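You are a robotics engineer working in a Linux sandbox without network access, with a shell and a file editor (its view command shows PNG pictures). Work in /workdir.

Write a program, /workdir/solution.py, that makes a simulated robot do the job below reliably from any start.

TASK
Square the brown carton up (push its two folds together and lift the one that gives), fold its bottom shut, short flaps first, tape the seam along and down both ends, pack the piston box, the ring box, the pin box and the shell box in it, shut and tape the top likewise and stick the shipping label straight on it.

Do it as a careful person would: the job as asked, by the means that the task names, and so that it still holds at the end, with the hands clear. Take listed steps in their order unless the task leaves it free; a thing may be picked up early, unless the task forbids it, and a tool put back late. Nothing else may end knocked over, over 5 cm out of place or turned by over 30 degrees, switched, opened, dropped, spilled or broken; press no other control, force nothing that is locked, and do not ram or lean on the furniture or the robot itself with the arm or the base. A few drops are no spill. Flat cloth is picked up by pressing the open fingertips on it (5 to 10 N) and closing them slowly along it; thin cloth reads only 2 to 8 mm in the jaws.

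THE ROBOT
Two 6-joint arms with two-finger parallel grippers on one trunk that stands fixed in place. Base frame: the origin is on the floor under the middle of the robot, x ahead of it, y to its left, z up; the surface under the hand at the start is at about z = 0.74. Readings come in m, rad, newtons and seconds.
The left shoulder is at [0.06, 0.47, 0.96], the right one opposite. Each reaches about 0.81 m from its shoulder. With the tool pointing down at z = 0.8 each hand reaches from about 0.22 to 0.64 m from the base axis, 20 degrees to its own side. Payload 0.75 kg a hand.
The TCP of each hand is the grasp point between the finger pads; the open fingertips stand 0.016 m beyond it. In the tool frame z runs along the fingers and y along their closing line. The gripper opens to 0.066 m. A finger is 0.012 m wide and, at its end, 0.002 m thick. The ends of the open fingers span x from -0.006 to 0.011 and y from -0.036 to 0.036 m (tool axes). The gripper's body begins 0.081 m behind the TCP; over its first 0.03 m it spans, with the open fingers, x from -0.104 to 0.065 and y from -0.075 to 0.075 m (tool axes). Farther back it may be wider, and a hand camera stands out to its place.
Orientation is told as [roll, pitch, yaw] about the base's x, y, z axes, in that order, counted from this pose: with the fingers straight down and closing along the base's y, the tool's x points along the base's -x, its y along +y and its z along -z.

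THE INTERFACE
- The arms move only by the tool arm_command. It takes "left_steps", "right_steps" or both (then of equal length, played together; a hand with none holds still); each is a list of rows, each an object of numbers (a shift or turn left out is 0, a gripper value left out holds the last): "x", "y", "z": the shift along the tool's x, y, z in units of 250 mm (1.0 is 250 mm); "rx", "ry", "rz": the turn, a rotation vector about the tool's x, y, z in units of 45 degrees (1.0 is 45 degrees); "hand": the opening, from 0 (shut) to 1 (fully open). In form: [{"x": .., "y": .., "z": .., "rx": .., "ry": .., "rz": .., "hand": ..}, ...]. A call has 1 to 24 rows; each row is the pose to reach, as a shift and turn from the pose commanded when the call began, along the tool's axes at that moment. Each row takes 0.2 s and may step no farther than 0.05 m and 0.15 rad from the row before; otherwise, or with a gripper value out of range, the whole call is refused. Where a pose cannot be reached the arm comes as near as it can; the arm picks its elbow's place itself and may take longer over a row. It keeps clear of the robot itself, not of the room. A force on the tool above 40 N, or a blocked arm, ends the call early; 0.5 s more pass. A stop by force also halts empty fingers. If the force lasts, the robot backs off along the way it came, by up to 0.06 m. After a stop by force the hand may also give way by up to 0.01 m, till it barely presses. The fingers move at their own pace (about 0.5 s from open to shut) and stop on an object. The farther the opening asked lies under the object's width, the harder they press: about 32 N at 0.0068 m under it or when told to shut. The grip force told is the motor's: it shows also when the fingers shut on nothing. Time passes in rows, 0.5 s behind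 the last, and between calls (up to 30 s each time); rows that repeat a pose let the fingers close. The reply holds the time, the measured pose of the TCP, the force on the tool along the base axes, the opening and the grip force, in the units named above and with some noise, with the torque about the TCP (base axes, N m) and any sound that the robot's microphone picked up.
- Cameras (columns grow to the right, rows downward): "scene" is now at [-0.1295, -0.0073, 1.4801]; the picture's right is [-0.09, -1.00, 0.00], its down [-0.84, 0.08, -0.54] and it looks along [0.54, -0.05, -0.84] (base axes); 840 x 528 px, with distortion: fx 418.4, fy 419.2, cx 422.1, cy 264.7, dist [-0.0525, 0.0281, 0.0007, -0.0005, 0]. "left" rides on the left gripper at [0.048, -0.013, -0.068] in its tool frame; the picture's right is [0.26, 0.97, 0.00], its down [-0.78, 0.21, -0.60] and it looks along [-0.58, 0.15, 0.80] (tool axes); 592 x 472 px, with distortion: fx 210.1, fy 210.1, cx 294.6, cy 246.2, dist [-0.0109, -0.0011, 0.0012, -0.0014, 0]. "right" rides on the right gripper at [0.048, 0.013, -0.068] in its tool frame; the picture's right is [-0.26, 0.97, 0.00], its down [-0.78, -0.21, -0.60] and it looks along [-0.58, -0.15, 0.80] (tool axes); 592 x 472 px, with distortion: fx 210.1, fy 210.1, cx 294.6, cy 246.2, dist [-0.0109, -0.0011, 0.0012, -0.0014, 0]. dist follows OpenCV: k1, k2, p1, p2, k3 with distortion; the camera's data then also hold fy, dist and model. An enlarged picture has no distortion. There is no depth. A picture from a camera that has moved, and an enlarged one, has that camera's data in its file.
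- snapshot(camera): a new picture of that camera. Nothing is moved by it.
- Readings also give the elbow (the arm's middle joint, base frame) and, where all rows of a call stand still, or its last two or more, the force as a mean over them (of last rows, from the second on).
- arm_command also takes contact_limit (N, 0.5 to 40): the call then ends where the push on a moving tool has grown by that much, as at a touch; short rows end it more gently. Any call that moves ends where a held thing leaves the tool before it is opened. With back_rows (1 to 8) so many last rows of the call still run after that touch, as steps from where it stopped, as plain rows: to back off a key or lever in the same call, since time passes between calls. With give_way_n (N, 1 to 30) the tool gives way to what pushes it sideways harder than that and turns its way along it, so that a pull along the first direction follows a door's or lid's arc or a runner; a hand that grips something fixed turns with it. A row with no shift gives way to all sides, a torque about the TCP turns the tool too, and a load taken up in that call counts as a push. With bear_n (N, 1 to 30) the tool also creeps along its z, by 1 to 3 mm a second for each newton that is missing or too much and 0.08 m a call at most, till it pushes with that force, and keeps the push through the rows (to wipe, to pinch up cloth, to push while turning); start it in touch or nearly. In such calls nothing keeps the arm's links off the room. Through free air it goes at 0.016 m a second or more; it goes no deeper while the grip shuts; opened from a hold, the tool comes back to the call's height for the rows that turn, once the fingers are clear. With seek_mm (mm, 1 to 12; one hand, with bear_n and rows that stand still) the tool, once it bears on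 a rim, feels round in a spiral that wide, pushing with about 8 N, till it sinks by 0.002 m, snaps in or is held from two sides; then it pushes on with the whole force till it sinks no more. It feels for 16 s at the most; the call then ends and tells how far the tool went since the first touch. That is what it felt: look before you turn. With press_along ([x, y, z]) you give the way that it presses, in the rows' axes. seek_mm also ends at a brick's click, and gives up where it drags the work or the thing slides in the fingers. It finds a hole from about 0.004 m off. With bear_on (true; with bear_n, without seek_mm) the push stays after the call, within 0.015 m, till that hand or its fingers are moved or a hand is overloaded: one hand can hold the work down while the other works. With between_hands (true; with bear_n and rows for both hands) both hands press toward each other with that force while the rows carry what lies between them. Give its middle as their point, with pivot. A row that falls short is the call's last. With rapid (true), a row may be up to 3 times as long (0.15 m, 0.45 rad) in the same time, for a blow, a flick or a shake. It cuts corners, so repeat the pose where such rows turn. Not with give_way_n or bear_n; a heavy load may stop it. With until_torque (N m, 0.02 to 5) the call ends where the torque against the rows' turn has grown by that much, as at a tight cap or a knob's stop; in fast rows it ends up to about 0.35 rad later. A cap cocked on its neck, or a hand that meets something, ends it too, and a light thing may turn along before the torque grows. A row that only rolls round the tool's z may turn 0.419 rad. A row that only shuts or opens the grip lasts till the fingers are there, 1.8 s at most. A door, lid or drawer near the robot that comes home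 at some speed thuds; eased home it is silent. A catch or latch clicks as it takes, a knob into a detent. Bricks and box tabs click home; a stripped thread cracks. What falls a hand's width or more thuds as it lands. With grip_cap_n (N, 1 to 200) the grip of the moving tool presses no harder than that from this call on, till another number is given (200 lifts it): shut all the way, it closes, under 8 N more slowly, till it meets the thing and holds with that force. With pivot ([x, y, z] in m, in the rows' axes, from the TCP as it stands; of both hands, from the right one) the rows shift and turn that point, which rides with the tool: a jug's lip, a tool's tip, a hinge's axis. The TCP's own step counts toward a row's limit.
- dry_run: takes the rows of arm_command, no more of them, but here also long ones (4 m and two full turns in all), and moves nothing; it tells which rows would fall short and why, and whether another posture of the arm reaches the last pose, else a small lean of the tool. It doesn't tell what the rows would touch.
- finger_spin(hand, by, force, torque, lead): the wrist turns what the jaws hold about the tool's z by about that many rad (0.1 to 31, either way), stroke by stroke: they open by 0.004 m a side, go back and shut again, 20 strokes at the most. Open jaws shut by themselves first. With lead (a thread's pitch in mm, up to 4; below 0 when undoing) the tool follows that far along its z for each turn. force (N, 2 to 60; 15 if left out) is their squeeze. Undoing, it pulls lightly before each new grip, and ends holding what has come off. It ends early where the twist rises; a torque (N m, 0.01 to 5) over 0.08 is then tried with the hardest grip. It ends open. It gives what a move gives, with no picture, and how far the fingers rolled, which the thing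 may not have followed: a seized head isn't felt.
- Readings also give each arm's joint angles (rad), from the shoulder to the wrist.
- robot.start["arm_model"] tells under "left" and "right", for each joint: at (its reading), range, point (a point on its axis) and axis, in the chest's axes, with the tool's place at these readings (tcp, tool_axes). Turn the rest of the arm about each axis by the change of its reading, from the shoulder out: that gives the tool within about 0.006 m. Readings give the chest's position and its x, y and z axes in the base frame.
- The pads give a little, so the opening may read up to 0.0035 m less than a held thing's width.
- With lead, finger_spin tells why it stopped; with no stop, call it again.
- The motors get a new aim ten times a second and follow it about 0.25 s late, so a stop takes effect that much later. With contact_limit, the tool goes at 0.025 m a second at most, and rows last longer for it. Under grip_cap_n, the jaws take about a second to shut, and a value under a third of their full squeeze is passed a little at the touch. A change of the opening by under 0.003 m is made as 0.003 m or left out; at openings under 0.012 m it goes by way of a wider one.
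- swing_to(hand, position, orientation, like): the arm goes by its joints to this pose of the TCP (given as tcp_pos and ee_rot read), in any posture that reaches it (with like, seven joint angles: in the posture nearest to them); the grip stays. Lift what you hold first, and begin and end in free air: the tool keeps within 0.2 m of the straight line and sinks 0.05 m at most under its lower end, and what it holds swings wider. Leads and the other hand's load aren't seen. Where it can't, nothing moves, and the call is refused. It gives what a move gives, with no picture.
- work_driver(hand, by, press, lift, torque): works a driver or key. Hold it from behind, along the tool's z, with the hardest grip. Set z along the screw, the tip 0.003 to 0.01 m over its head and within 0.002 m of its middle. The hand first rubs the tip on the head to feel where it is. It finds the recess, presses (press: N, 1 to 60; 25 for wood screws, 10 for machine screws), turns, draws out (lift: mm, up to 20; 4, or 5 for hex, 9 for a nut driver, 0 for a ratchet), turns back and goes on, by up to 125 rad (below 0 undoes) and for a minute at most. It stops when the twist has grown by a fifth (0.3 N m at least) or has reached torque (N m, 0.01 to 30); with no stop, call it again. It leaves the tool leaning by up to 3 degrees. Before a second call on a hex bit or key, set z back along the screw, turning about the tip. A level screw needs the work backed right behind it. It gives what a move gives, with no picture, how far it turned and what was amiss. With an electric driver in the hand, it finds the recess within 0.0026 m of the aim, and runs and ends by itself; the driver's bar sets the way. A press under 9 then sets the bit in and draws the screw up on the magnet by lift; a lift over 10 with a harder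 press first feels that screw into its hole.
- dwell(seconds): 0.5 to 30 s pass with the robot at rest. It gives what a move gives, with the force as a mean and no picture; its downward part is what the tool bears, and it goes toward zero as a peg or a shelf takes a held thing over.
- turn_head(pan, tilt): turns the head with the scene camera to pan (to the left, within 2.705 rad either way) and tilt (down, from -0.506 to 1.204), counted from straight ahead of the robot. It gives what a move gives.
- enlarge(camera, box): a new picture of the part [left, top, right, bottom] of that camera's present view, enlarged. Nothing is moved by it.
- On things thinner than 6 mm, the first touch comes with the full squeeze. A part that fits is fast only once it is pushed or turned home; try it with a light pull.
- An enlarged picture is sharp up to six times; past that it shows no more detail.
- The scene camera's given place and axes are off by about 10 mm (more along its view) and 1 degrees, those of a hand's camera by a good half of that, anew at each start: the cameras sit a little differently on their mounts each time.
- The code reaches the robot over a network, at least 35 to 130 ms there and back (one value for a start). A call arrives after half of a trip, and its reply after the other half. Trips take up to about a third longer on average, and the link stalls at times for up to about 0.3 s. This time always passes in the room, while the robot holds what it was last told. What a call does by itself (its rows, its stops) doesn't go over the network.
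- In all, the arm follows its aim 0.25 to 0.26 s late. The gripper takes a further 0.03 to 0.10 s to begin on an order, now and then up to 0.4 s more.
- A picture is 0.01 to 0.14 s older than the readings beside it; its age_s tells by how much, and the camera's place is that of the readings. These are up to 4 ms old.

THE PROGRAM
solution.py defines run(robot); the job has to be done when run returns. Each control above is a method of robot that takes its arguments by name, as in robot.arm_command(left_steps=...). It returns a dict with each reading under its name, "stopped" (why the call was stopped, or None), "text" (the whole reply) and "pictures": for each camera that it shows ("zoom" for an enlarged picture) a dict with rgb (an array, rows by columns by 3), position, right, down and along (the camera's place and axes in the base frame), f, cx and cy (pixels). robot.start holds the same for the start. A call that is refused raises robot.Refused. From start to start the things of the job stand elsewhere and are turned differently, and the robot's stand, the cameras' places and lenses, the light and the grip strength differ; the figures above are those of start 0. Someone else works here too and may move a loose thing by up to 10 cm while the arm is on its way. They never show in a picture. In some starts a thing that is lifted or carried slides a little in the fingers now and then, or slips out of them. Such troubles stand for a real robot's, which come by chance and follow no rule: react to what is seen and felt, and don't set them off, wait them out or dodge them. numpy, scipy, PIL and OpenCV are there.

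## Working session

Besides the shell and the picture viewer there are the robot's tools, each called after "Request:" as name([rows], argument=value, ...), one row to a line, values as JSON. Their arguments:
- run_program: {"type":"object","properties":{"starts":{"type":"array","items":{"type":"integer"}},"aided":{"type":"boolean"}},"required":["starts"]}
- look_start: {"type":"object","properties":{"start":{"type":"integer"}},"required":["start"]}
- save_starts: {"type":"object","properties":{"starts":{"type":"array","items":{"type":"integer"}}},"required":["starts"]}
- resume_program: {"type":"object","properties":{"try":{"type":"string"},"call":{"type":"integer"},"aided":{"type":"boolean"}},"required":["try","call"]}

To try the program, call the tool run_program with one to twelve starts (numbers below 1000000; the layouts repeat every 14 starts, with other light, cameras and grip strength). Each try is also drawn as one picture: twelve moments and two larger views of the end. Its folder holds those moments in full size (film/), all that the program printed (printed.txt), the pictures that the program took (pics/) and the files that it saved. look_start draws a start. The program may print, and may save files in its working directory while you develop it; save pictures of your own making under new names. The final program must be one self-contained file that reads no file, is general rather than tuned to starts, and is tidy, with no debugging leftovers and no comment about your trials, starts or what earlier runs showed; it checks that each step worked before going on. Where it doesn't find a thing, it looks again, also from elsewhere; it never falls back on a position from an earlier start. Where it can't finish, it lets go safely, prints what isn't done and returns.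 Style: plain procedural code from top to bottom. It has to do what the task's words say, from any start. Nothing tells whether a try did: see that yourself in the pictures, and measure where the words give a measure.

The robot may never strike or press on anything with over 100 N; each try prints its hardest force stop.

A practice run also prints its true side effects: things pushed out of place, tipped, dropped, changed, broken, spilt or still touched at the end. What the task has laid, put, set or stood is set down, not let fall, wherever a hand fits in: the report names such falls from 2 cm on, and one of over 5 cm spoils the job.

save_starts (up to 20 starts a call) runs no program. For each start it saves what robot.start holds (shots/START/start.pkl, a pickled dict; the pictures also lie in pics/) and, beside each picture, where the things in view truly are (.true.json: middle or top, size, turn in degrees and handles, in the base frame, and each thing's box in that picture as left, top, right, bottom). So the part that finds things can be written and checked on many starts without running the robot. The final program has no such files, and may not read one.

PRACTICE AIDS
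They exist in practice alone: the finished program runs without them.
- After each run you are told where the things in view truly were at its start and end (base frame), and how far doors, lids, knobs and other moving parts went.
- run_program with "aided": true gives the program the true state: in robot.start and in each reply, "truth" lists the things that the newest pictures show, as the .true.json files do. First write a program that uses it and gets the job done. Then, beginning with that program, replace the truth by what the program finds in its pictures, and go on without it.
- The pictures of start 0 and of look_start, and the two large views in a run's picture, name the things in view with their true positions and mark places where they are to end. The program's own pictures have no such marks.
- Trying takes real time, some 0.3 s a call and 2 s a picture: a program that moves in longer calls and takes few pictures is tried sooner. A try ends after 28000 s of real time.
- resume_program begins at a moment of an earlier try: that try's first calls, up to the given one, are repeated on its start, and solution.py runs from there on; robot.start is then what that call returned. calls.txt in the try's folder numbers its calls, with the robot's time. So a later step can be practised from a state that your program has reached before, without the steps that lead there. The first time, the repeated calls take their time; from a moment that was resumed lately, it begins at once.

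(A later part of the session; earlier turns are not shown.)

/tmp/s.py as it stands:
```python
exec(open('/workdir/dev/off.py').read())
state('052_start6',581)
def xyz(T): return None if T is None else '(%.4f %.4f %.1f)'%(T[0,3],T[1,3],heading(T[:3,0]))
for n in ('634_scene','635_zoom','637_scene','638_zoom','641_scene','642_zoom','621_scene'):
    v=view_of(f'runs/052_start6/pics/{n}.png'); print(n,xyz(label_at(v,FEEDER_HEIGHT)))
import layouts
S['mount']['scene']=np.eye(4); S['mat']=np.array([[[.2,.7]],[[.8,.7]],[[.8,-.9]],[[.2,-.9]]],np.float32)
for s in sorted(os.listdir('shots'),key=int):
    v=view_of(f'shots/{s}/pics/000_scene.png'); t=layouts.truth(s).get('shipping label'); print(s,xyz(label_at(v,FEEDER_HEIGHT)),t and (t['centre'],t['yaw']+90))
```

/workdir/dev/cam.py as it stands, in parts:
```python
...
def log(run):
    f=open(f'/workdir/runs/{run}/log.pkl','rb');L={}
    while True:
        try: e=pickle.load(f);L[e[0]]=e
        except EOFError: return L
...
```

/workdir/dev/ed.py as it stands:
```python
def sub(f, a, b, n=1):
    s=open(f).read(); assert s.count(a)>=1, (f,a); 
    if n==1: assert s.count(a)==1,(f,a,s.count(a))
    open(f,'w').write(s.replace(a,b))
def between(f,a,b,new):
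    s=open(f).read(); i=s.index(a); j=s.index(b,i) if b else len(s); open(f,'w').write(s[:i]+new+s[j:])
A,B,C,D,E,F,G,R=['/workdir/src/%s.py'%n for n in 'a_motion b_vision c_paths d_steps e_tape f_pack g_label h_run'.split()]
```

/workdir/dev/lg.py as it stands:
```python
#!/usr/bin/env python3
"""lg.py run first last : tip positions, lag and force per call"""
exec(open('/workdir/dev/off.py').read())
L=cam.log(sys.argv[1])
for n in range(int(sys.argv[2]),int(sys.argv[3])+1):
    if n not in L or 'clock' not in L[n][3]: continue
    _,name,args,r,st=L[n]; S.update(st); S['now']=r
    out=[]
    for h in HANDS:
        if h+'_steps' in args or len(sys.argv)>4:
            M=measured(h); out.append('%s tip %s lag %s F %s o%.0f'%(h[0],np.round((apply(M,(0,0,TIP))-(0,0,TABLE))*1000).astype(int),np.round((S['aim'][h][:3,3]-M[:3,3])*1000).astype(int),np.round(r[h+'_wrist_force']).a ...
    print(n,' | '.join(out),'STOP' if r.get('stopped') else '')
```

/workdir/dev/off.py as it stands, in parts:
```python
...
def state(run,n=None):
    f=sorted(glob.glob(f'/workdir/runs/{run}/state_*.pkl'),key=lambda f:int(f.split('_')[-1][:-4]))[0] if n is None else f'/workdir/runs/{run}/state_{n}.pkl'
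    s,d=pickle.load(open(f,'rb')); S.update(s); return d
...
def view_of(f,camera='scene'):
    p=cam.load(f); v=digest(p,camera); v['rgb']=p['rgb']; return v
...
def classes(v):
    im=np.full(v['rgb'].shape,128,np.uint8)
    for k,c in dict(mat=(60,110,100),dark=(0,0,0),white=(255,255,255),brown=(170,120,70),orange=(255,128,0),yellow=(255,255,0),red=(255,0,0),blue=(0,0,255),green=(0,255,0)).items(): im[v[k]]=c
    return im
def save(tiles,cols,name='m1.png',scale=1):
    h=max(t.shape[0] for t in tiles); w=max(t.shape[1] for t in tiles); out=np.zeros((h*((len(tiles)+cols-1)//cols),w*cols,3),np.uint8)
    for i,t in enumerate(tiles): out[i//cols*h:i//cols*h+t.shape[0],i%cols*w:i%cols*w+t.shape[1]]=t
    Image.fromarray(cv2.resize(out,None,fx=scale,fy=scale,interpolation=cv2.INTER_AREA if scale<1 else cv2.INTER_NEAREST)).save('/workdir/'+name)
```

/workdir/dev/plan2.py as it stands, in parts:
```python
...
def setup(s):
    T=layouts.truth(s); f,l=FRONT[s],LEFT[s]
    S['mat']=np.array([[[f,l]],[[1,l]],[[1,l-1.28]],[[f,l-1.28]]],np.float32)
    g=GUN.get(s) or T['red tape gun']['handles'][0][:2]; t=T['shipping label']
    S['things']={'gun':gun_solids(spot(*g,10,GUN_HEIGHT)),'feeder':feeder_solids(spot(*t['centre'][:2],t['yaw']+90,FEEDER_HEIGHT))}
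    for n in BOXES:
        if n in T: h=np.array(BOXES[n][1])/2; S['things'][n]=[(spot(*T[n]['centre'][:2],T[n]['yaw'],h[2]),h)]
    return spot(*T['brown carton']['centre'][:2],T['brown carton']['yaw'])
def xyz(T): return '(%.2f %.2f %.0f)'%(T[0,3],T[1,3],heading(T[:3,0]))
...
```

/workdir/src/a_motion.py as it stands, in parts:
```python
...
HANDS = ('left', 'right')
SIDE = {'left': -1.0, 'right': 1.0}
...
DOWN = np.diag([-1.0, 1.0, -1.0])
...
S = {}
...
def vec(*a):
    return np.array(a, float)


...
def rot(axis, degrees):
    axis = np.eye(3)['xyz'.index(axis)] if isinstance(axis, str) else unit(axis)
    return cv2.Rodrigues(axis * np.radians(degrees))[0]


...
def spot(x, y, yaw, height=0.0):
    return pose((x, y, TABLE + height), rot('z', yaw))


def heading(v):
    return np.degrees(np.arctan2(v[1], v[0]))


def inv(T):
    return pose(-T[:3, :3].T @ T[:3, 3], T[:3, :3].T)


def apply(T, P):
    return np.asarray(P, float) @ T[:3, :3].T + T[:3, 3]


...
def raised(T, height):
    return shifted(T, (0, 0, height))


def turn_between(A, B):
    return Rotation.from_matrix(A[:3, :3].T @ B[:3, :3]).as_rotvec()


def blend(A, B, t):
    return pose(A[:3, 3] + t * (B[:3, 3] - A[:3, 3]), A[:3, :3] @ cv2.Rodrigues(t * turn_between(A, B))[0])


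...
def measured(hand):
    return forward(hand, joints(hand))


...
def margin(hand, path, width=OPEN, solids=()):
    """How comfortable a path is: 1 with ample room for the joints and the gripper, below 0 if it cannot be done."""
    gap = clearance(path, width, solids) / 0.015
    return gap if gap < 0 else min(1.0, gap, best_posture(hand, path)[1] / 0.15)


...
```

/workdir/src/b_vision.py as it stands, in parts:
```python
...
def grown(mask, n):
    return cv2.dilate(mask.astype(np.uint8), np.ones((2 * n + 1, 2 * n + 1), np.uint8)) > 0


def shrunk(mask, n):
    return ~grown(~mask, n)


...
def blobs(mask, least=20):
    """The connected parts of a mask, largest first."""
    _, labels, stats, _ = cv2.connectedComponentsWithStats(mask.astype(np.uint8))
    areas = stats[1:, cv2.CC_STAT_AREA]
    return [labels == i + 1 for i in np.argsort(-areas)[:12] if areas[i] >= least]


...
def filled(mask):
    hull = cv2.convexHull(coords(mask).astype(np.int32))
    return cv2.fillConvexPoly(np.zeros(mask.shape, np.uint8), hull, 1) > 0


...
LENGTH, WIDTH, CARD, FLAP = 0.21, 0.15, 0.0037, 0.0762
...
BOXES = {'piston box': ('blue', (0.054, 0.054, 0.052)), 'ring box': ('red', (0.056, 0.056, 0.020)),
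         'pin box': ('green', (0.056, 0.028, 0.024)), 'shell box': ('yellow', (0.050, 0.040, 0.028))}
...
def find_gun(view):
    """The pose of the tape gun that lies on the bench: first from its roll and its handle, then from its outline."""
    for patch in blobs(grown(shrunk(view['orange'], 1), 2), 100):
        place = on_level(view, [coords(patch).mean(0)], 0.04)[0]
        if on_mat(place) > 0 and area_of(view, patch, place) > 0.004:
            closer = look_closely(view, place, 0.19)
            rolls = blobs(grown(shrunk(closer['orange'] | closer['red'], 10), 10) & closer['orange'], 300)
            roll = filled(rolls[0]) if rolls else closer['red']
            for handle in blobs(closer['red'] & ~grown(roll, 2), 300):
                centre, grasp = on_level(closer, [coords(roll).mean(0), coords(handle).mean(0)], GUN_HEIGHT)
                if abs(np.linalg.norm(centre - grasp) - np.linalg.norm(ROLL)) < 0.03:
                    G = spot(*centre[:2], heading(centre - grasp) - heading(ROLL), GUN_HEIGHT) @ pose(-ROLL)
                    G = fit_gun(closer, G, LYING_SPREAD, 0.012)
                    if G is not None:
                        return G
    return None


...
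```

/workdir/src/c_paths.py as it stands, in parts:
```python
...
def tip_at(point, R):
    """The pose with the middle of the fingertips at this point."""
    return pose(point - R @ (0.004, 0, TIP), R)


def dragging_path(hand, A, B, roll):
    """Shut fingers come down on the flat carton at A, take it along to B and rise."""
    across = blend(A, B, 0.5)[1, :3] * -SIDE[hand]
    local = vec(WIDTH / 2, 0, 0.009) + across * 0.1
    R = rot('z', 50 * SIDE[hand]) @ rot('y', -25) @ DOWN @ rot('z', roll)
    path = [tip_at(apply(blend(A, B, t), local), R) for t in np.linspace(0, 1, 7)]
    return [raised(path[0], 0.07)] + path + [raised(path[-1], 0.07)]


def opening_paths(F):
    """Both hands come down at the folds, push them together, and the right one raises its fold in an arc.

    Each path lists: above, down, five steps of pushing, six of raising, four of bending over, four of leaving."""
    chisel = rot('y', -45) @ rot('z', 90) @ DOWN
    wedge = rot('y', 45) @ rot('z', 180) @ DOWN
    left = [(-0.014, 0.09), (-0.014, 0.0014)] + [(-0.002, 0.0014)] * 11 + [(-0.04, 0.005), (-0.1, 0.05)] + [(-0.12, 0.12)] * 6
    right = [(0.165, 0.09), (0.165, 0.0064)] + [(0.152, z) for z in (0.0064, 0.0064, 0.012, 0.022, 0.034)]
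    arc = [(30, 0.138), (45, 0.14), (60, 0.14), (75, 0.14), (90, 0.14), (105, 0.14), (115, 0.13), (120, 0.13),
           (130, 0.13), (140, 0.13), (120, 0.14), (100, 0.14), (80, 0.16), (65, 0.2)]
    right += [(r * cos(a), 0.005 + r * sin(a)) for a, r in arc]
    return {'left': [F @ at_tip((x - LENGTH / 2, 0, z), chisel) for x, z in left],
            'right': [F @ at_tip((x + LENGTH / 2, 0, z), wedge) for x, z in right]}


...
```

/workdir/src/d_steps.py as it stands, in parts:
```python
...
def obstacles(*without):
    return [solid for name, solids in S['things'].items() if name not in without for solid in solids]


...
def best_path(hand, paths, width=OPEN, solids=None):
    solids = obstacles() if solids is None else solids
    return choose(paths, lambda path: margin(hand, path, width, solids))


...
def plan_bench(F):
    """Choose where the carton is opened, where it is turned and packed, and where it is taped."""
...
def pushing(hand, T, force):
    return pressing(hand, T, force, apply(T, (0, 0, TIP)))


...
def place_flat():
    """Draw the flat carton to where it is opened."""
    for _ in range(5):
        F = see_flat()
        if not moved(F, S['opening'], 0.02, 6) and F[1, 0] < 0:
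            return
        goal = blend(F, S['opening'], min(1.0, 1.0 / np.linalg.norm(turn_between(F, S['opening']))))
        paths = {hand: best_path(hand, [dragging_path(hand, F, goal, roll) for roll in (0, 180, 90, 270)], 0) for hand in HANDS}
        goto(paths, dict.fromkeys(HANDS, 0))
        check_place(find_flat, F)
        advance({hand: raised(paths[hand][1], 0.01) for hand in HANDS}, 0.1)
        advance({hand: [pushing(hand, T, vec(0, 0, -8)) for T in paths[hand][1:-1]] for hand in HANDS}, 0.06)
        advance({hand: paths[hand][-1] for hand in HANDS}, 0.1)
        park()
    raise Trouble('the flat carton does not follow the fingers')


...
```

Request:
run_program(starts=[6,3], aided=true)

```text
start 6: the program ran to its end; ended at 549 s after 369 calls; force stops 0; side effects: none; picture: runs/055_start6/film.png
truly, at the start (base frame, m): brown carton middle [0.415, 0.035, 0.742], turned -90.0 degrees; piston box middle [0.56, 0.275, 0.766], turned -33.0 degrees; brown carton inside top [0.37, 0.035, 0.818], turned -90.0 degrees; ring box middle [0.335, 0.339, 0.75], turned -177.0 degrees; pin box middle [0.611, 0.187, 0.752], turned -18.0 degrees; shell box middle [0.448, 0.37, 0.754], turned -120.0 degrees; shipping label middle [0.615, -0.31, 0.815], turned -90.0 degrees; brown carton back bottom flap middle [0.326, -0.115, 0.751], turned to 0.0 degrees (shut 90.0, open 0.0); brown carton back wall middle [0.415, -0.115, 0.751], turned to 178.0 degrees (shut 90.0, open 0.0); brown carton front bottom flap middle [0.326, 0.035, 0.742], turned to 0.0 degrees (shut 90.0, open 0.0); brown carton left bottom flap middle [0.33, 0.065, 0.748], turned to 0.0 degrees (shut 90.0, open 0.0); brown carton left wall middle [0.415,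 0.065, 0.748], turned to 2.0 degrees (shut 90.0, open 0.0); brown carton back top flap middle [0.504, -0.115, 0.751], turned to 0.0 degrees (shut 90.0, open 0.0); brown carton front top flap middle [0.504, 0.035, 0.742], turned to 0.0 degrees (shut 90.0, open 0.0); brown carton left top flap middle [0.5, 0.065, 0.748], turned to 0.0 degrees (shut 90.0, open 0.0); label feeder middle [0.641, -0.31, 0.777], turned -90.0 degrees
truly, at the end (base frame, m): brown carton middle [0.282, -0.224, 0.866], turned -49.0 degrees; piston box middle [0.56, 0.275, 0.766], turned -33.0 degrees; brown carton inside top [0.34, -0.174, 0.911], turned -49.0 degrees; ring box middle [0.367, 0.4, 0.75], turned 33.0 degrees; pin box middle [0.611, 0.187, 0.752], turned -18.0 degrees; shell box middle [0.471, 0.4, 0.754], turned 35.0 degrees; shipping label middle [0.615, -0.31, 0.815], turned -90.0 degrees; brown carton right bottom flap middle [0.387, -0.227, 0.908], turned to 98.3 degrees (shut 90.0, open 0.0); brown carton front bottom flap middle [0.311, -0.199, 0.917], turned to 90.7 degrees (shut 90.0, open 0.0); brown carton right wall middle [0.412, -0.256, 0.866], turned to 88.7 degrees (shut 90.0, open 0.0); brown carton back bottom flap middle [0.371, -0.151, 0.917], turned to 90.7 degrees (shut 90.0, open 0.0); brown carton left bottom flap middle [0.295, -0.124, 0.908], turned to 98.1 degrees (shut 90.0, open 0.0); brown carton back wall middle [0.4, -0.126, 0.866], turned to 91.3 degrees (shut 90.0, open 0.0); red tape gun middle [0.425, -0.438, 0.769], turned 7.0 degrees; brown carton right top flap middle [0.411, -0.256, 0.782], turned to 0.2 degrees (shut 90.0, open 0.0)
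truly, parts that move: brown carton back bottom flap turns from 90 (shut) to 0 (open) degrees: 0 at the start, 0 to 90.7 on the way, 90.7 at the end; brown carton back wall turns from 90 (shut) to 0 (open) degrees: 178 at the start, 45 to 178 on the way, 91.3 at the end; brown carton front bottom flap turns from 90 (shut) to 0 (open) degrees: 0 at the start, 0 to 90.9 on the way, 90.7 at the end; brown carton left bottom flap turns from 90 (shut) to 0 (open) degrees: 0 at the start, 0 to 162.7 on the way, 98.1 at the end; brown carton left wall turns from 90 (shut) to 0 (open) degrees: 2 at the start, 2 to 135 on the way, 88.7 at the end; brown carton back top flap turns from 90 (shut) to 0 (open) degrees: 0 at the start, -5.7 to 0.3 on the way, -0.4 at the end; brown carton front top flap turns from 90 (shut) to 0 (open) degrees: 0 at the start, 0 to 6.9 on the way, 1.7 at the end; brown carton left top flap turns from 90 (shut) to 0 (open) degrees: 0 at the start, 0 to 0 on the way, -0 at the end
MARK 5 calibrate  t=6
MARK 71 clear_bench  t=134
shift box: the grip missed the ring box
plan (0.405 0.060 -90) (0.380 0.020 -90) (0.340 -0.180 -52)
MARK 150 square_up  t=237
#175 = bw=96 [0.414, 0.064, 0.742] -91.0 0
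MARK 175 stand_up  t=279
#191 =  [0.307, 0.022, 0.866] -91.0 90
MARK 191 shut_and_tape  t=301
  #248 roll: heard: rip, rip
  #249 roll: heard: rip, rip
  #250 roll: heard: rip
#250 leg roller [ 57   3 190] believed [ 62  -2 189] phi 269 side -0 twist -1 droop 50 [0.279, -0.227, 0.866] -49.0
  #252 roll: heard: rip, rip, rip, rip
#253 leg roller [-111    1  188] believed [-103   -1  190] phi 304 side -0 twist -0 droop 50 [0.281, -0.225, 0.866] -49.0
  #254 roll: heard: rip, rip
#254 leg roller [-121    5  115] believed [-105    1  133] phi 325 side 0 twist -1 droop 50 [0.281, -0.225, 0.866] -49.0
  #255 roll: heard: snap
#280 = bbf=91 bw=91 fbf=91 ftf=2 lbf=98 lw=89 rbf=98 rw=89 [0.282, -0.224, 0.866] -49.0 90
MARK 280 tidy_gun  t=486
tidy gun: the tape gun is not in sight
tidy gun: the tape gun is not in sight
tidy gun: the tape gun is not in sight
tidy gun: the tape gun is not in sight
Not done: put the tape gun down, turn the carton over, open its top, pack the piston box, pack the ring box, pack the pin box, pack the shell box, shut and tape the top, put the tape gun back, stick the label on, check the label.

start 3: the program ran to its end; ended at 416 s after 257 calls; force stops 4, the hardest at 42 N; side effects: none; picture: runs/055_start3/film.png
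truly, at the start (base frame, m): brown carton middle [0.331, -0.148, 0.742], turned -105.0 degrees; piston box middle [0.435, 0.152, 0.766], turned 135.0 degrees; brown carton inside top [0.288, -0.136, 0.818], turned -105.0 degrees; ring box middle [0.569, -0.17, 0.75], turned 78.0 degrees; pin box middle [0.333, 0.093, 0.752], turned 121.0 degrees; shell box middle [0.428, 0.054, 0.754], turned 77.0 degrees; shipping label middle [0.586, -0.512, 0.815], turned -116.0 degrees; brown carton left wall middle [0.339, -0.119, 0.748], turned to 2.0 degrees (shut 90.0, open 0.0); brown carton left bottom flap middle [0.257, -0.097, 0.748], turned to 0.0 degrees (shut 90.0, open 0.0); brown carton left top flap middle [0.421, -0.141, 0.748], turned to 0.0 degrees (shut 90.0, open 0.0); brown carton back top flap middle [0.379, -0.316, 0.751], turned to 0.0 degrees (shut 90.0, open 0.0); brown carton back wall middle [0.293, -0.293, 0.751], turned to 178.0 degrees (shut 90.0, open 0.0); brown carton front bottom flap middle [0.246, -0.125, 0.742], turned to 0.0 degrees (shut 90.0, open 0.0); brown carton front top flap middle [0.417, -0.171, 0.742], turned to 0.0 degrees (shut 90.0, open 0.0); brown carton back bottom flap middle [0.207, -0.27, 0.751], turned to 0.0 degrees (shut 90.0, open 0.0); red tape gun middle [0.329, -0.636, 0.769], turned 10.0 degrees
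truly, at the end (base frame, m): brown carton middle [0.33, -0.136, 0.742], turned -102.0 degrees; piston box middle [0.494, 0.314, 0.766], turned -65.0 degrees; brown carton inside top [0.287, -0.127, 0.818], turned -102.0 degrees; ring box middle [0.49, 0.212, 0.75], turned 14.0 degrees; pin box middle [0.272, 0.316, 0.752], turned 9.0 degrees; shell box middle [0.27, 0.237, 0.754], turned 177.0 degrees; shipping label middle [0.586, -0.512, 0.815], turned -116.0 degrees
truly, parts that move: brown carton left wall turns from 90 (shut) to 0 (open) degrees: 2 at the start, 2 to 2 on the way, 2 at the end; brown carton left bottom flap turns from 90 (shut) to 0 (open) degrees: 0 at the start, 0 to 0 on the way, 0 at the end; brown carton left top flap turns from 90 (shut) to 0 (open) degrees: 0 at the start, 0 to 0 on the way, 0 at the end; brown carton back top flap turns from 90 (shut) to 0 (open) degrees: 0 at the start, 0 to 0 on the way, 0 at the end; brown carton back wall turns from 90 (shut) to 0 (open) degrees: 178 at the start, 178 to 178 on the way, 178 at the end; brown carton front bottom flap turns from 90 (shut) to 0 (open) degrees: 0 at the start, 0 to 0.1 on the way, 0.1 at the end; brown carton front top flap turns from 90 (shut) to 0 (open) degrees: 0 at the start, 0 to 0.1 on the way, 0.1 at the end; brown carton back bottom flap turns from 90 (shut) to 0 (open) degrees: 0 at the start, 0 to 0 on the way, 0 at the end
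MARK 5 calibrate  t=5
MARK 72 clear_bench  t=143
plan (0.380 0.020 -90) (0.380 0.020 -90) (0.360 -0.100 -40)
MARK 213 square_up  t=346
  #220 place_flat STOPPED: stopped in row 6 (right hand): the force on the tool passed its limit at 40 N (the readings are from after the
square up: the arms were stopped: stopped in row 6 (right hand): the force on the tool passed its limit at 40 N (the readings are from after the stop); the commanded pose is now the measured one
  #231 place_flat STOPPED: stopped in row 6 (right hand): the force on the tool passed its limit at 41 N (the readings are from after the
square up: the arms were stopped: stopped in row 6 (right hand): the force on the tool passed its limit at 41 N (the readings are from after the stop); the commanded pose is now the measured one
  #242 place_flat STOPPED: stopped in row 5 (right hand): the force on the tool passed its limit at 42 N (the readings are from after the
square up: the arms were stopped: stopped in row 5 (right hand): the force on the tool passed its limit at 42 N (the readings are from after the stop); the commanded pose is now the measured one
  #253 place_flat STOPPED: stopped in row 6 (right hand): the force on the tool passed its limit at 41 N (the readings are from after the
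square up: the arms were stopped: stopped in row 6 (right hand): the force on the tool passed its limit at 41 N (the readings are from after the stop); the commanded pose is now the measured one
Not done: square the carton up, stand it on its top, shut and tape the bottom, put the tape gun down, turn the carton over, open its top, pack the piston box, pack the ring box, pack the pin box, pack the shell box, shut and tape the top, put the tape gun back, stick the label on, check the label.
```

```bash
cd /workdir; ls runs/055_start6/pics/*.png | xargs -n1 basename | sort -n | tail -62 | head -30 | tr '\n' ' '; python3 dev/lg.py 055_start3 213 222
```

```text
302_scene.png 303_zoom.png 304_scene.png 305_zoom.png 309_left.png 310_right.png 313_scene.png 314_zoom.png 315_zoom.png 317_scene.png 318_zoom.png 319_zoom.png 322_scene.png 323_zoom.png 324_zoom.png 328_left.png 329_zoom.png 330_zoom.png 333_right.png 334_zoom.png 336_scene.png 337_zoom.png 338_zoom.png 340_scene.png 341_zoom.png 342_zoom.png 345_scene.png 346_zoom.png 347_zoom.png 350_left.png 216 l tip [ 334 -121   85] lag [-2  1 -4] F [-2  7  1] o0 | r tip [ 308 -316   79] lag [-1 -2  0] F [1 0 2] o0 
219 l tip [ 333 -121   24] lag [-2  2 -3] F [ 0 -1  1] o0 | r tip [ 307 -317   20] lag [ 0 -1 -1] F [0 1 1] o0 
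220 l tip [ 333 -116   27] lag [ 32 164 -29] F [-3  8  2] o0 | r tip [ 313 -313   13] lag [ 77 151 -13] F [ 2  1 -1] o0 STOP
221 l tip [ 323 -110  259] lag [  3   2 -10] F [-3  8 -3] o0 | r tip [ 306 -323  137] lag [ 0  3 -2] F [ 1  0 -2] o0 
222 l tip [405 371 443] lag [4 0 0] F [ 3 -2  3] o0 | r tip [ 462 -279  589] lag [ 5  2 -1] F [ 0  0 -2] o0 
```

View /workdir/runs/055_start6/film.png

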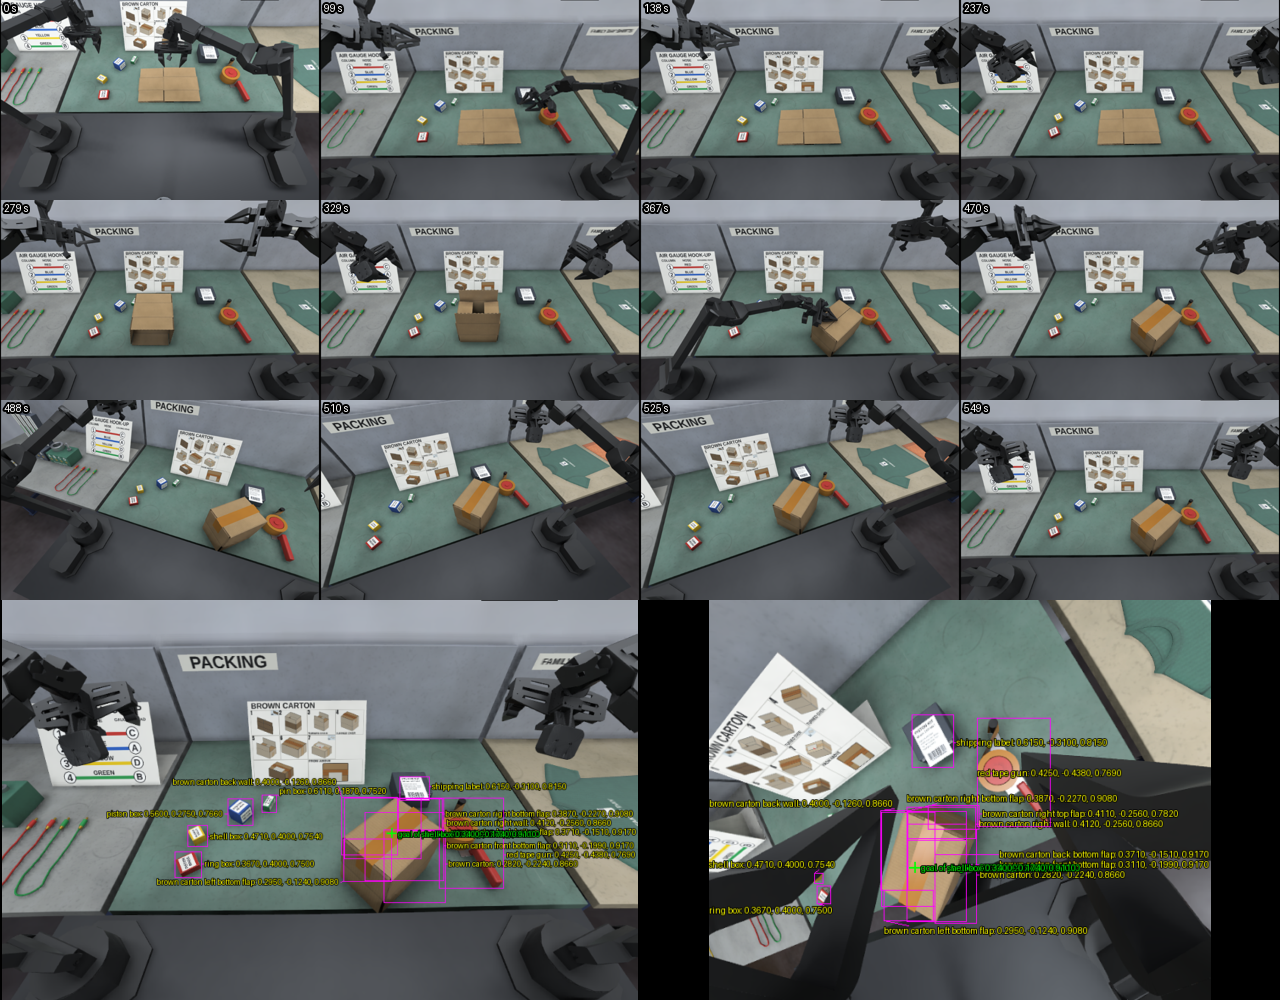

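View /workdir/runs/055_start3/film.png

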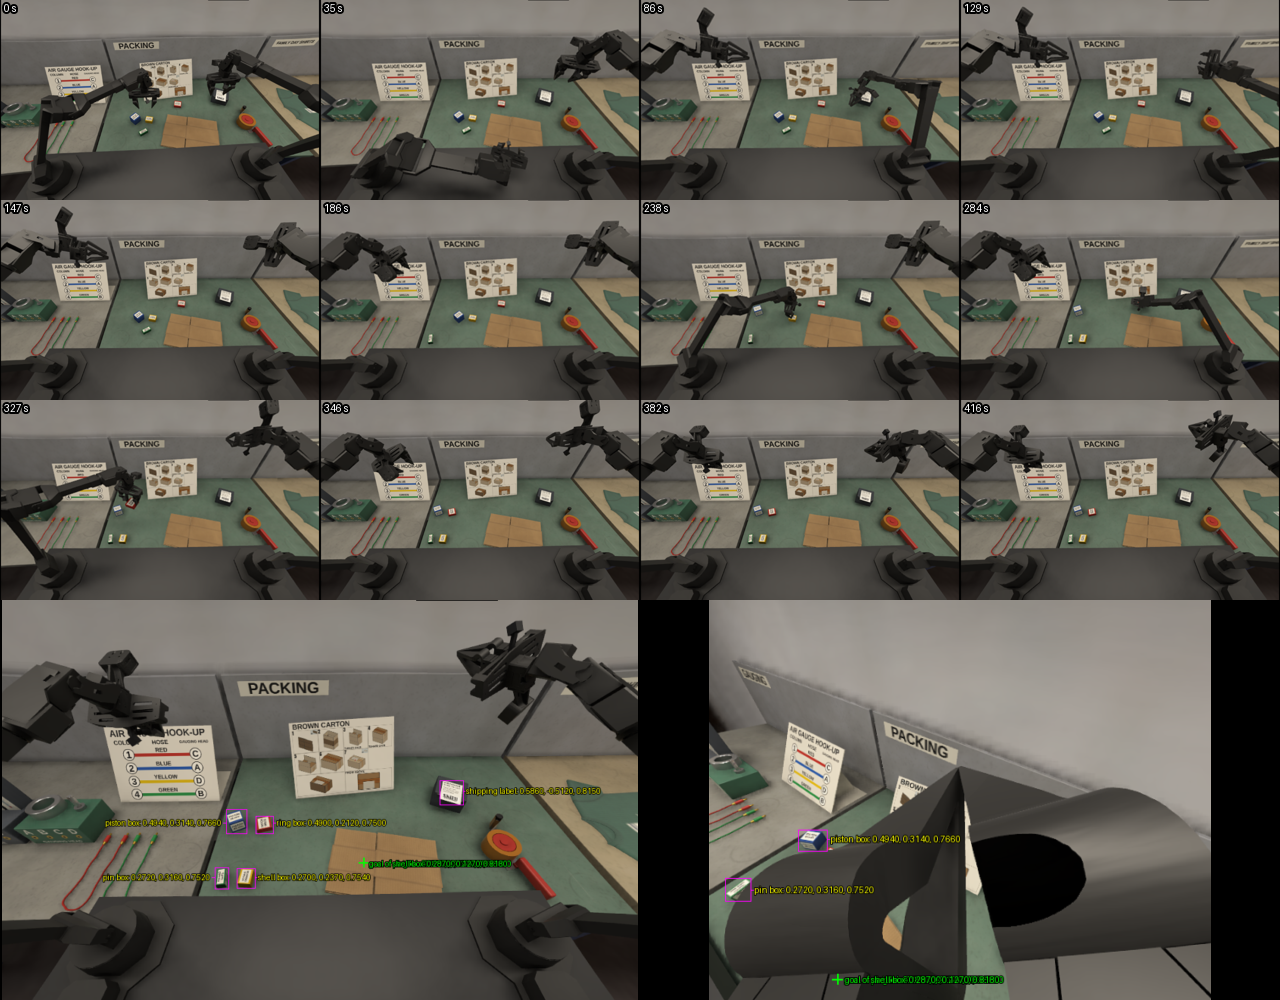

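```bash
cd /workdir; cat > /tmp/t1.py <<'EOF'
exec(open('/workdir/dev/off.py').read())
state('055_start6',280); tiles=[]
for f in ('314_zoom','315_zoom'):
    v=view_of('/workdir/runs/055_start6/pics/%s.png'%f); tiles+=[v['rgb'],classes(v)]
save(tiles,2,'m2.png',.8)
L=cam.log('055_start3'); n=220; S.update(L[219][4]); S['now']=L[219][3]
for h in HANDS:
    print(h, np.round(S['q'][h],2)); print(np.round([[r[k]*250 for k in 'xyz']+[r[k]*45 for k in ('rx','ry','rz')] for r in L[n][2][h+'_steps'][:8]],1))
print(L[n][3]['text'])
EOF
python3 /tmp/t1.py
```

```text
left [ 1.18  1.    0.96 -0.19  0.77  0.42]
[[ 7.1  0.7  7.5 -0.2  0.7  0. ]
 [14.2  1.4 14.9 -0.3  1.5  0.1]
 [21.3  2.1 22.4 -0.5  2.2  0.1]
 [ 7.1 10.7  0.1 -0.1 -0.1 -0.1]
 [12.6 18.  -2.3 -0.1 -0.1 -0.1]
 [18.1 25.2 -4.7 -0.2 -0.1 -0.1]
 [23.6 32.4 -7.2 -0.2 -0.1 -0.1]
 [29.1 39.5 -9.6 -0.2 -0.1 -0.2]]
right [ 0.41  0.2   2.64  2.06  0.22 -0.92]
[[-0.1 -3.2  3.4  0.2 -0.1  0. ]
 [-0.2 -6.5  6.8  0.5 -0.1  0.1]
 [-0.3 -9.8 10.3  0.8 -0.2  0.1]
 [ 0.1  0.2 15.2  0.9 -0.4  0. ]
 [ 2.4  8.6 19.8  1.  -0.3  0. ]
 [ 4.7 17.  24.3  1.1 -0.2  0. ]
 [ 7.1 25.5 28.9  1.1 -0.1  0. ]
 [ 9.6 33.8 33.5  1.2 -0.  -0. ]]
clock: 354.5
left_tcp_pos: [0.3223, -0.1181, 0.7814]
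left_ee_rot: [-0.005, -0.477, -0.935]
left_wrist_force: [-2.9, 7.7, 1.9]
left_wrist_torque: [-0.09, -0.04, -0.01]
left_opening: 0.0
left_grasp_force: 15.0
left_joint angles: [1.185, 0.967, 0.0, 1.025, -0.169, 0.693, 0.353]
left_elbow: [0.166, 0.21, 1.0809]
right_tcp_pos: [0.3107, -0.3173, 0.7695]
right_ee_rot: [0.478, 0.026, -0.74]
right_wrist_force: [1.5, 0.9, -0.9]
right_wrist_torque: [0.1, -0.01, 0.01]
right_opening: 0.0
right_grasp_force: 0.1
right_joint angles: [0.401, 0.246, 0.0, 2.632, 2.227, 0.272, -1.051]
right_elbow: [0.1799, -0.419, 1.2371]
left joints allow a turn about the tool's z of: [3.316, -2.618]
right joints allow a turn about the tool's z of: [1.745, -1.92]
chest position: [-0.0, -0.0, 0.9598]
chest axes: [[1.0, 0.0001, 0.0], [-0.0001, 1.0, 0.0], [0.0, 0.0, 1.0]]
head pan, tilt: [-0.002, 0.798]
stops so far: 1, the hardest at 40 N
stopped in row 6 (right hand): the force on the tool passed its limit at 40 N (the readings are from after the stop); the commanded pose is now the measured one
```

View /workdir/m2.png

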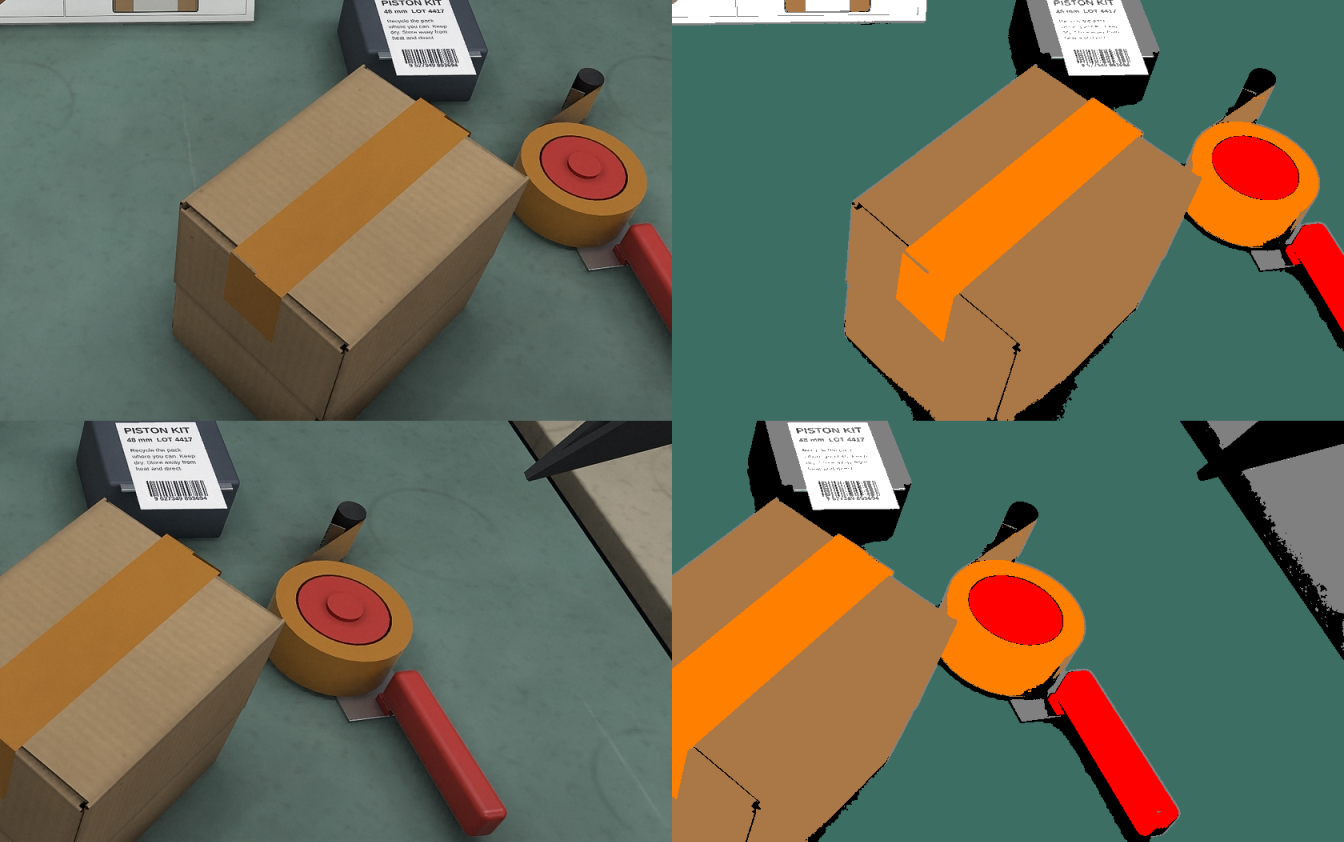

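```bash
cd /workdir; python3 - <<'EOF'
exec(open('/workdir/dev/ed.py').read())
sub(B,'''            rolls = blobs(grown(shrunk(closer['orange'] | closer['red'], 10), 10) & closer['orange'], 300)
            roll = filled(rolls[0]) if rolls else closer['red']
''','''            rings = blobs(grown(shrunk(closer['orange'] | closer['red'], 10), 10) & closer['orange'], 300)
            roll = max(map(filled, rings), key=lambda ring: (ring & closer['red']).sum(), default=closer['red'])
''')
between(C,'def dragging_path','def opening_paths','''def dragging_path(hand, A, B, tilt, roll):
    """Shut fingers come down on the flat carton at A, take it along to B and rise."""
    middle = blend(A, B, 0.5)
    point = apply(middle, (WIDTH / 2, 0, 0.009)) - (0, 0.1 * SIDE[hand], 0)
    T = tip_at(point, rot(vec(SIDE[hand], -0.8, 0), tilt) @ DOWN @ rot('z', roll * SIDE[hand]))
    path = [blend(A, B, t) @ inv(middle) @ T for t in np.linspace(0, 1, 7)]
    return [raised(path[0], 0.07)] + path + [raised(path[-1], 0.07)]


''')
sub(D,'''        paths = {hand: best_path(hand, [dragging_path(hand, F, goal, roll) for roll in (0, 180, 90, 270)], 0) for hand in HANDS}
''','''        paths = {hand: best_path(hand, [dragging_path(hand, F, goal, tilt, roll) for tilt in (0, 40) for roll in (90, 0, 180)], 0)
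                 for hand in HANDS}
''')
sub(D,"pushing(hand, T, vec(0, 0, -8)) for T in paths[hand][1:-1]","pushing(hand, T, vec(0, 0, -6)) for T in paths[hand][1:-1]")
EOF
cat > /tmp/t1.py <<'EOF'
exec(open('/workdir/dev/plan2.py').read().split("if __name__")[0])
print(dragging_path('right',spot(.4,0,-90),spot(.4,0,-90),40,90)[1][:3,:3], dragging_path('left',spot(.4,0,-90),spot(.4,0,-90),40,90)[1][:3,:3])
for s in range(14):
    F=setup(s); plan_bench(F); goal=blend(F,S['opening'],min(1.0,1.0/np.linalg.norm(turn_between(F,S['opening'])+1e-9)))
    print(s,xyz(F),xyz(goal),[np.round([margin(h,dragging_path(h,F,goal,t,r),0,obstacles(*BOXES)) for t in (0,40) for r in (90,0,180)],1).clip(0).tolist() for h in HANDS])
L=cam.log('055_start6')
for n in range(72,150):
    _,name,args,r,st=L[n]
    if 'clock' in r and name=='arm_command' and 'left_steps' in args and len(args['left_steps'])==4 and 'x' not in args['left_steps'][0]:
        S.update(st); S['now']=r; print(n,r['left_opening'],measured('left')[:3,3],heading(measured('left')[:3,1]),[(t['name'],t['centre'],t['yaw']) for t in r.get('truth',[]) if 'ring' in t['name']])
EOF
python3 /tmp/t1.py
```

```text
[[-0.114  0.909  0.402]
 [ 0.857 -0.114  0.502]
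 [ 0.502  0.402 -0.766]] [[-0.114 -0.909  0.402]
 [-0.857 -0.114 -0.502]
 [ 0.502 -0.402 -0.766]]
0 (0.44 -0.02 -109) (0.42 0.02 -90) [[0.3, 0.0, 0.3, 0.0, 0.0, 0.0], [1.0, 1.0, 1.0, 0.4, 1.0, 1.0]]
1 (0.43 -0.01 -74) (0.41 0.06 -90) [[0.8, 0.6, 0.8, 0.0, 0.0, 0.0], [1.0, 1.0, 1.0, 0.0, 0.6, 0.0]]
2 (0.45 -0.06 -87) (0.42 0.02 -90) [[0.0, 0.0, 0.0, 0.0, 0.0, 0.0], [1.0, 1.0, 1.0, 1.0, 1.0, 1.0]]
3 (0.33 -0.15 -105) (0.38 0.02 -90) [[0.0, 0.0, 0.0, 1.0, 1.0, 0.0], [1.0, 1.0, 1.0, 0.0, 0.1, 0.0]]
4 (0.43 -0.10 -78) (0.41 0.02 -90) [[0.0, 0.0, 0.0, 0.0, 0.0, 0.0], [1.0, 1.0, 1.0, 0.2, 1.0, 1.0]]
5 (0.35 -0.13 -3) (0.37 -0.03 -60) [[0.0, 0.0, 0.0, 0.0, 0.0, 0.0], [1.0, 1.0, 0.0, 0.0, 1.0, 0.0]]
6 (0.41 0.04 -90) (0.41 0.06 -90) [[1.0, 1.0, 1.0, 0.0, 0.0, 0.0], [1.0, 1.0, 1.0, 1.0, 0.4, 0.9]]
7 (0.42 0.00 -96) (0.41 0.06 -90) [[1.0, 1.0, 1.0, 0.0, 0.0, 0.0], [1.0, 1.0, 1.0, 1.0, 1.0, 1.0]]
8 (0.42 -0.11 -83) (0.41 0.02 -90) [[0.0, 0.0, 0.0, 0.0, 0.0, 0.0], [1.0, 1.0, 1.0, 1.0, 1.0, 1.0]]
9 (0.45 0.12 -97) (0.41 0.10 -90) [[1.0, 1.0, 1.0, 0.5, 1.0, 1.0], [1.0, 1.0, 1.0, 0.0, 0.0, 0.0]]
10 (0.40 0.02 -71) (0.38 0.02 -90) [[1.0, 1.0, 1.0, 0.0, 0.6, 0.0], [1.0, 1.0, 1.0, 0.0, 1.0, 0.6]]
11 (0.44 0.14 -83) (0.38 0.10 -90) [[1.0, 1.0, 1.0, 1.0, 1.0, 1.0], [0.6, 0.3, 0.6, 0.0, 0.0, 0.0]]
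12 (0.46 0.12 -72) (0.41 0.14 -90) [[1.0, 1.0, 1.0, 0.0, 0.0, 0.0], [0.0, 0.0, 0.0, 0.0, 0.0, 0.0]]
13 (0.41 0.09 -90) (0.41 0.10 -90) [[1.0, 1.0, 1.0, 0.6, 0.1, 0.2], [1.0, 1.0, 1.0, 0.0, 0.0, 0.0]]
97 0.0 [0.339 0.337 0.76 ] 93.30174215166937 [('ring box', [0.274, 0.262, 0.75], -178.0)]
98 0.0657 [0.339 0.338 0.76 ] 93.17969532639187 [('ring box', [0.274, 0.262, 0.75], -178.0)]
113 0.0541 [0.278 0.261 0.762] 91.38873434268915 [('ring box', [0.274, 0.263, 0.75], -178.0)]
120 0.063 [0.364 0.396 0.762] -57.755943113146984 [('ring box', [0.367, 0.4, 0.75], 33.0)]
137 0.0389 [0.45  0.372 0.769] 149.38826798908198 [('ring box', [0.367, 0.4, 0.75], 33.0)]
145 0.0472 [0.467 0.395 0.769] -54.872918831975674 [('ring box', [0.367, 0.4, 0.75], 33.0)]
```

```bash
cd /workdir; sed -i 's/for tilt in (0, 40) for roll in (90, 0, 180)/for tilt in (0, 12, 25) for roll in (90, 0, 180)/' src/d_steps.py; cat > /tmp/t1.py <<'EOF'
exec(open('/workdir/dev/plan2.py').read().split("if __name__")[0])
for s in (0,2,3,4,5,8,11,12):
    F=setup(s); plan_bench(F); goal=blend(F,S['opening'],min(1.0,1.0/np.linalg.norm(turn_between(F,S['opening'])+1e-9)))
    print(s,xyz(F),xyz(goal),[np.round([margin(h,dragging_path(h,F,goal,t,r),0,obstacles(*BOXES)) for t in (0,12,25) for r in (90,0,180)],1).clip(0).tolist() for h in HANDS])
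L=cam.log('055_start6')
for n in range(82,99):
    _,name,args,r,st=L[n]
    if 'clock' in r: S.update(st); S['now']=r
    print(n,name,r.get('clock'),len(args.get('left_steps',[])),measured('left')[:3,3],[(t['centre'],t['yaw']) for t in r.get('truth',[]) if 'ring' in t['name']])
EOF
python3 /tmp/t1.py
```

```text
0 (0.44 -0.02 -109) (0.42 0.02 -90) [[0.3, 0.0, 0.3, 1.0, 1.0, 1.0, 1.0, 1.0, 1.0], [1.0, 1.0, 1.0, 1.0, 1.0, 1.0, 1.0, 1.0, 0.0]]
2 (0.45 -0.06 -87) (0.42 0.02 -90) [[0.0, 0.0, 0.0, 0.4, 0.1, 0.4, 1.0, 1.0, 1.0], [1.0, 1.0, 1.0, 1.0, 1.0, 1.0, 1.0, 1.0, 0.6]]
3 (0.33 -0.15 -105) (0.38 0.02 -90) [[0.0, 0.0, 0.0, 0.0, 0.0, 0.0, 0.8, 1.0, 1.0], [1.0, 1.0, 1.0, 1.0, 1.0, 0.6, 0.0, 0.0, 0.0]]
4 (0.43 -0.10 -78) (0.41 0.02 -90) [[0.0, 0.0, 0.0, 0.0, 0.0, 0.0, 1.0, 1.0, 1.0], [1.0, 1.0, 1.0, 1.0, 1.0, 0.2, 1.0, 1.0, 0.0]]
5 (0.35 -0.13 -3) (0.37 -0.03 -60) [[0.0, 0.0, 0.0, 0.0, 0.7, 1.0, 0.0, 1.0, 0.0], [1.0, 1.0, 0.0, 0.1, 1.0, 0.0, 0.0, 0.0, 0.0]]
8 (0.42 -0.11 -83) (0.41 0.02 -90) [[0.0, 0.0, 0.0, 0.0, 0.0, 0.0, 1.0, 1.0, 1.0], [1.0, 1.0, 1.0, 1.0, 1.0, 0.5, 1.0, 1.0, 0.2]]
11 (0.44 0.14 -83) (0.38 0.10 -90) [[1.0, 1.0, 1.0, 1.0, 1.0, 1.0, 1.0, 1.0, 1.0], [0.6, 0.3, 0.6, 1.0, 1.0, 1.0, 1.0, 1.0, 1.0]]
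12 (0.46 0.12 -72) (0.41 0.14 -90) [[1.0, 1.0, 1.0, 1.0, 1.0, 1.0, 1.0, 1.0, 0.0], [0.0, 0.0, 0.0, 1.0, 1.0, 1.0, 1.0, 1.0, 1.0]]
82 snapshot None 0 [0.335 0.208 1.314] [([0.335, 0.339, 0.75], -177.0)]
83 enlarge None 0 [0.335 0.208 1.314] [([0.335, 0.339, 0.75], -177.0)]
84 snapshot None 0 [0.335 0.208 1.314] [([0.335, 0.339, 0.75], -177.0)]
85 enlarge None 0 [0.335 0.208 1.314] [([0.335, 0.339, 0.75], -177.0)]
86 snapshot None 0 [0.335 0.208 1.314] [([0.335, 0.339, 0.75], -177.0)]
87 enlarge None 0 [0.335 0.208 1.314] [([0.335, 0.339, 0.75], -177.0)]
88 arm_command 147.0 24 [0.426 0.351 1.035] [([0.335, 0.339, 0.75], -177.0)]
89 arm_command 148.8 6 [0.34  0.336 0.993] [([0.335, 0.339, 0.75], -177.0)]
90 arm_command 150.4 5 [0.341 0.337 0.864] [([0.335, 0.339, 0.75], -177.0)]
91 snapshot None 0 [0.341 0.337 0.864] [([0.335, 0.339, 0.75], -177.0)]
92 arm_command 151.5 2 [0.341 0.336 0.809] [([0.335, 0.339, 0.75], -177.0)]
93 snapshot None 0 [0.341 0.336 0.809] [([0.333, 0.337, 0.75], -177.0)]
94 arm_command 152.4 1 [0.339 0.336 0.808] [([0.274, 0.262, 0.75], -178.0)]
95 arm_command 154.0 5 [0.339 0.336 0.764] [([0.274, 0.262, 0.75], -178.0)]
96 arm_command 154.8 1 [0.339 0.336 0.761] [([0.274, 0.262, 0.75], -178.0)]
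97 arm_command 156.6 4 [0.339 0.337 0.76 ] [([0.274, 0.262, 0.75], -178.0)]
98 arm_command 158.3 4 [0.339 0.338 0.76 ] [([0.274, 0.262, 0.75], -178.0)]
```

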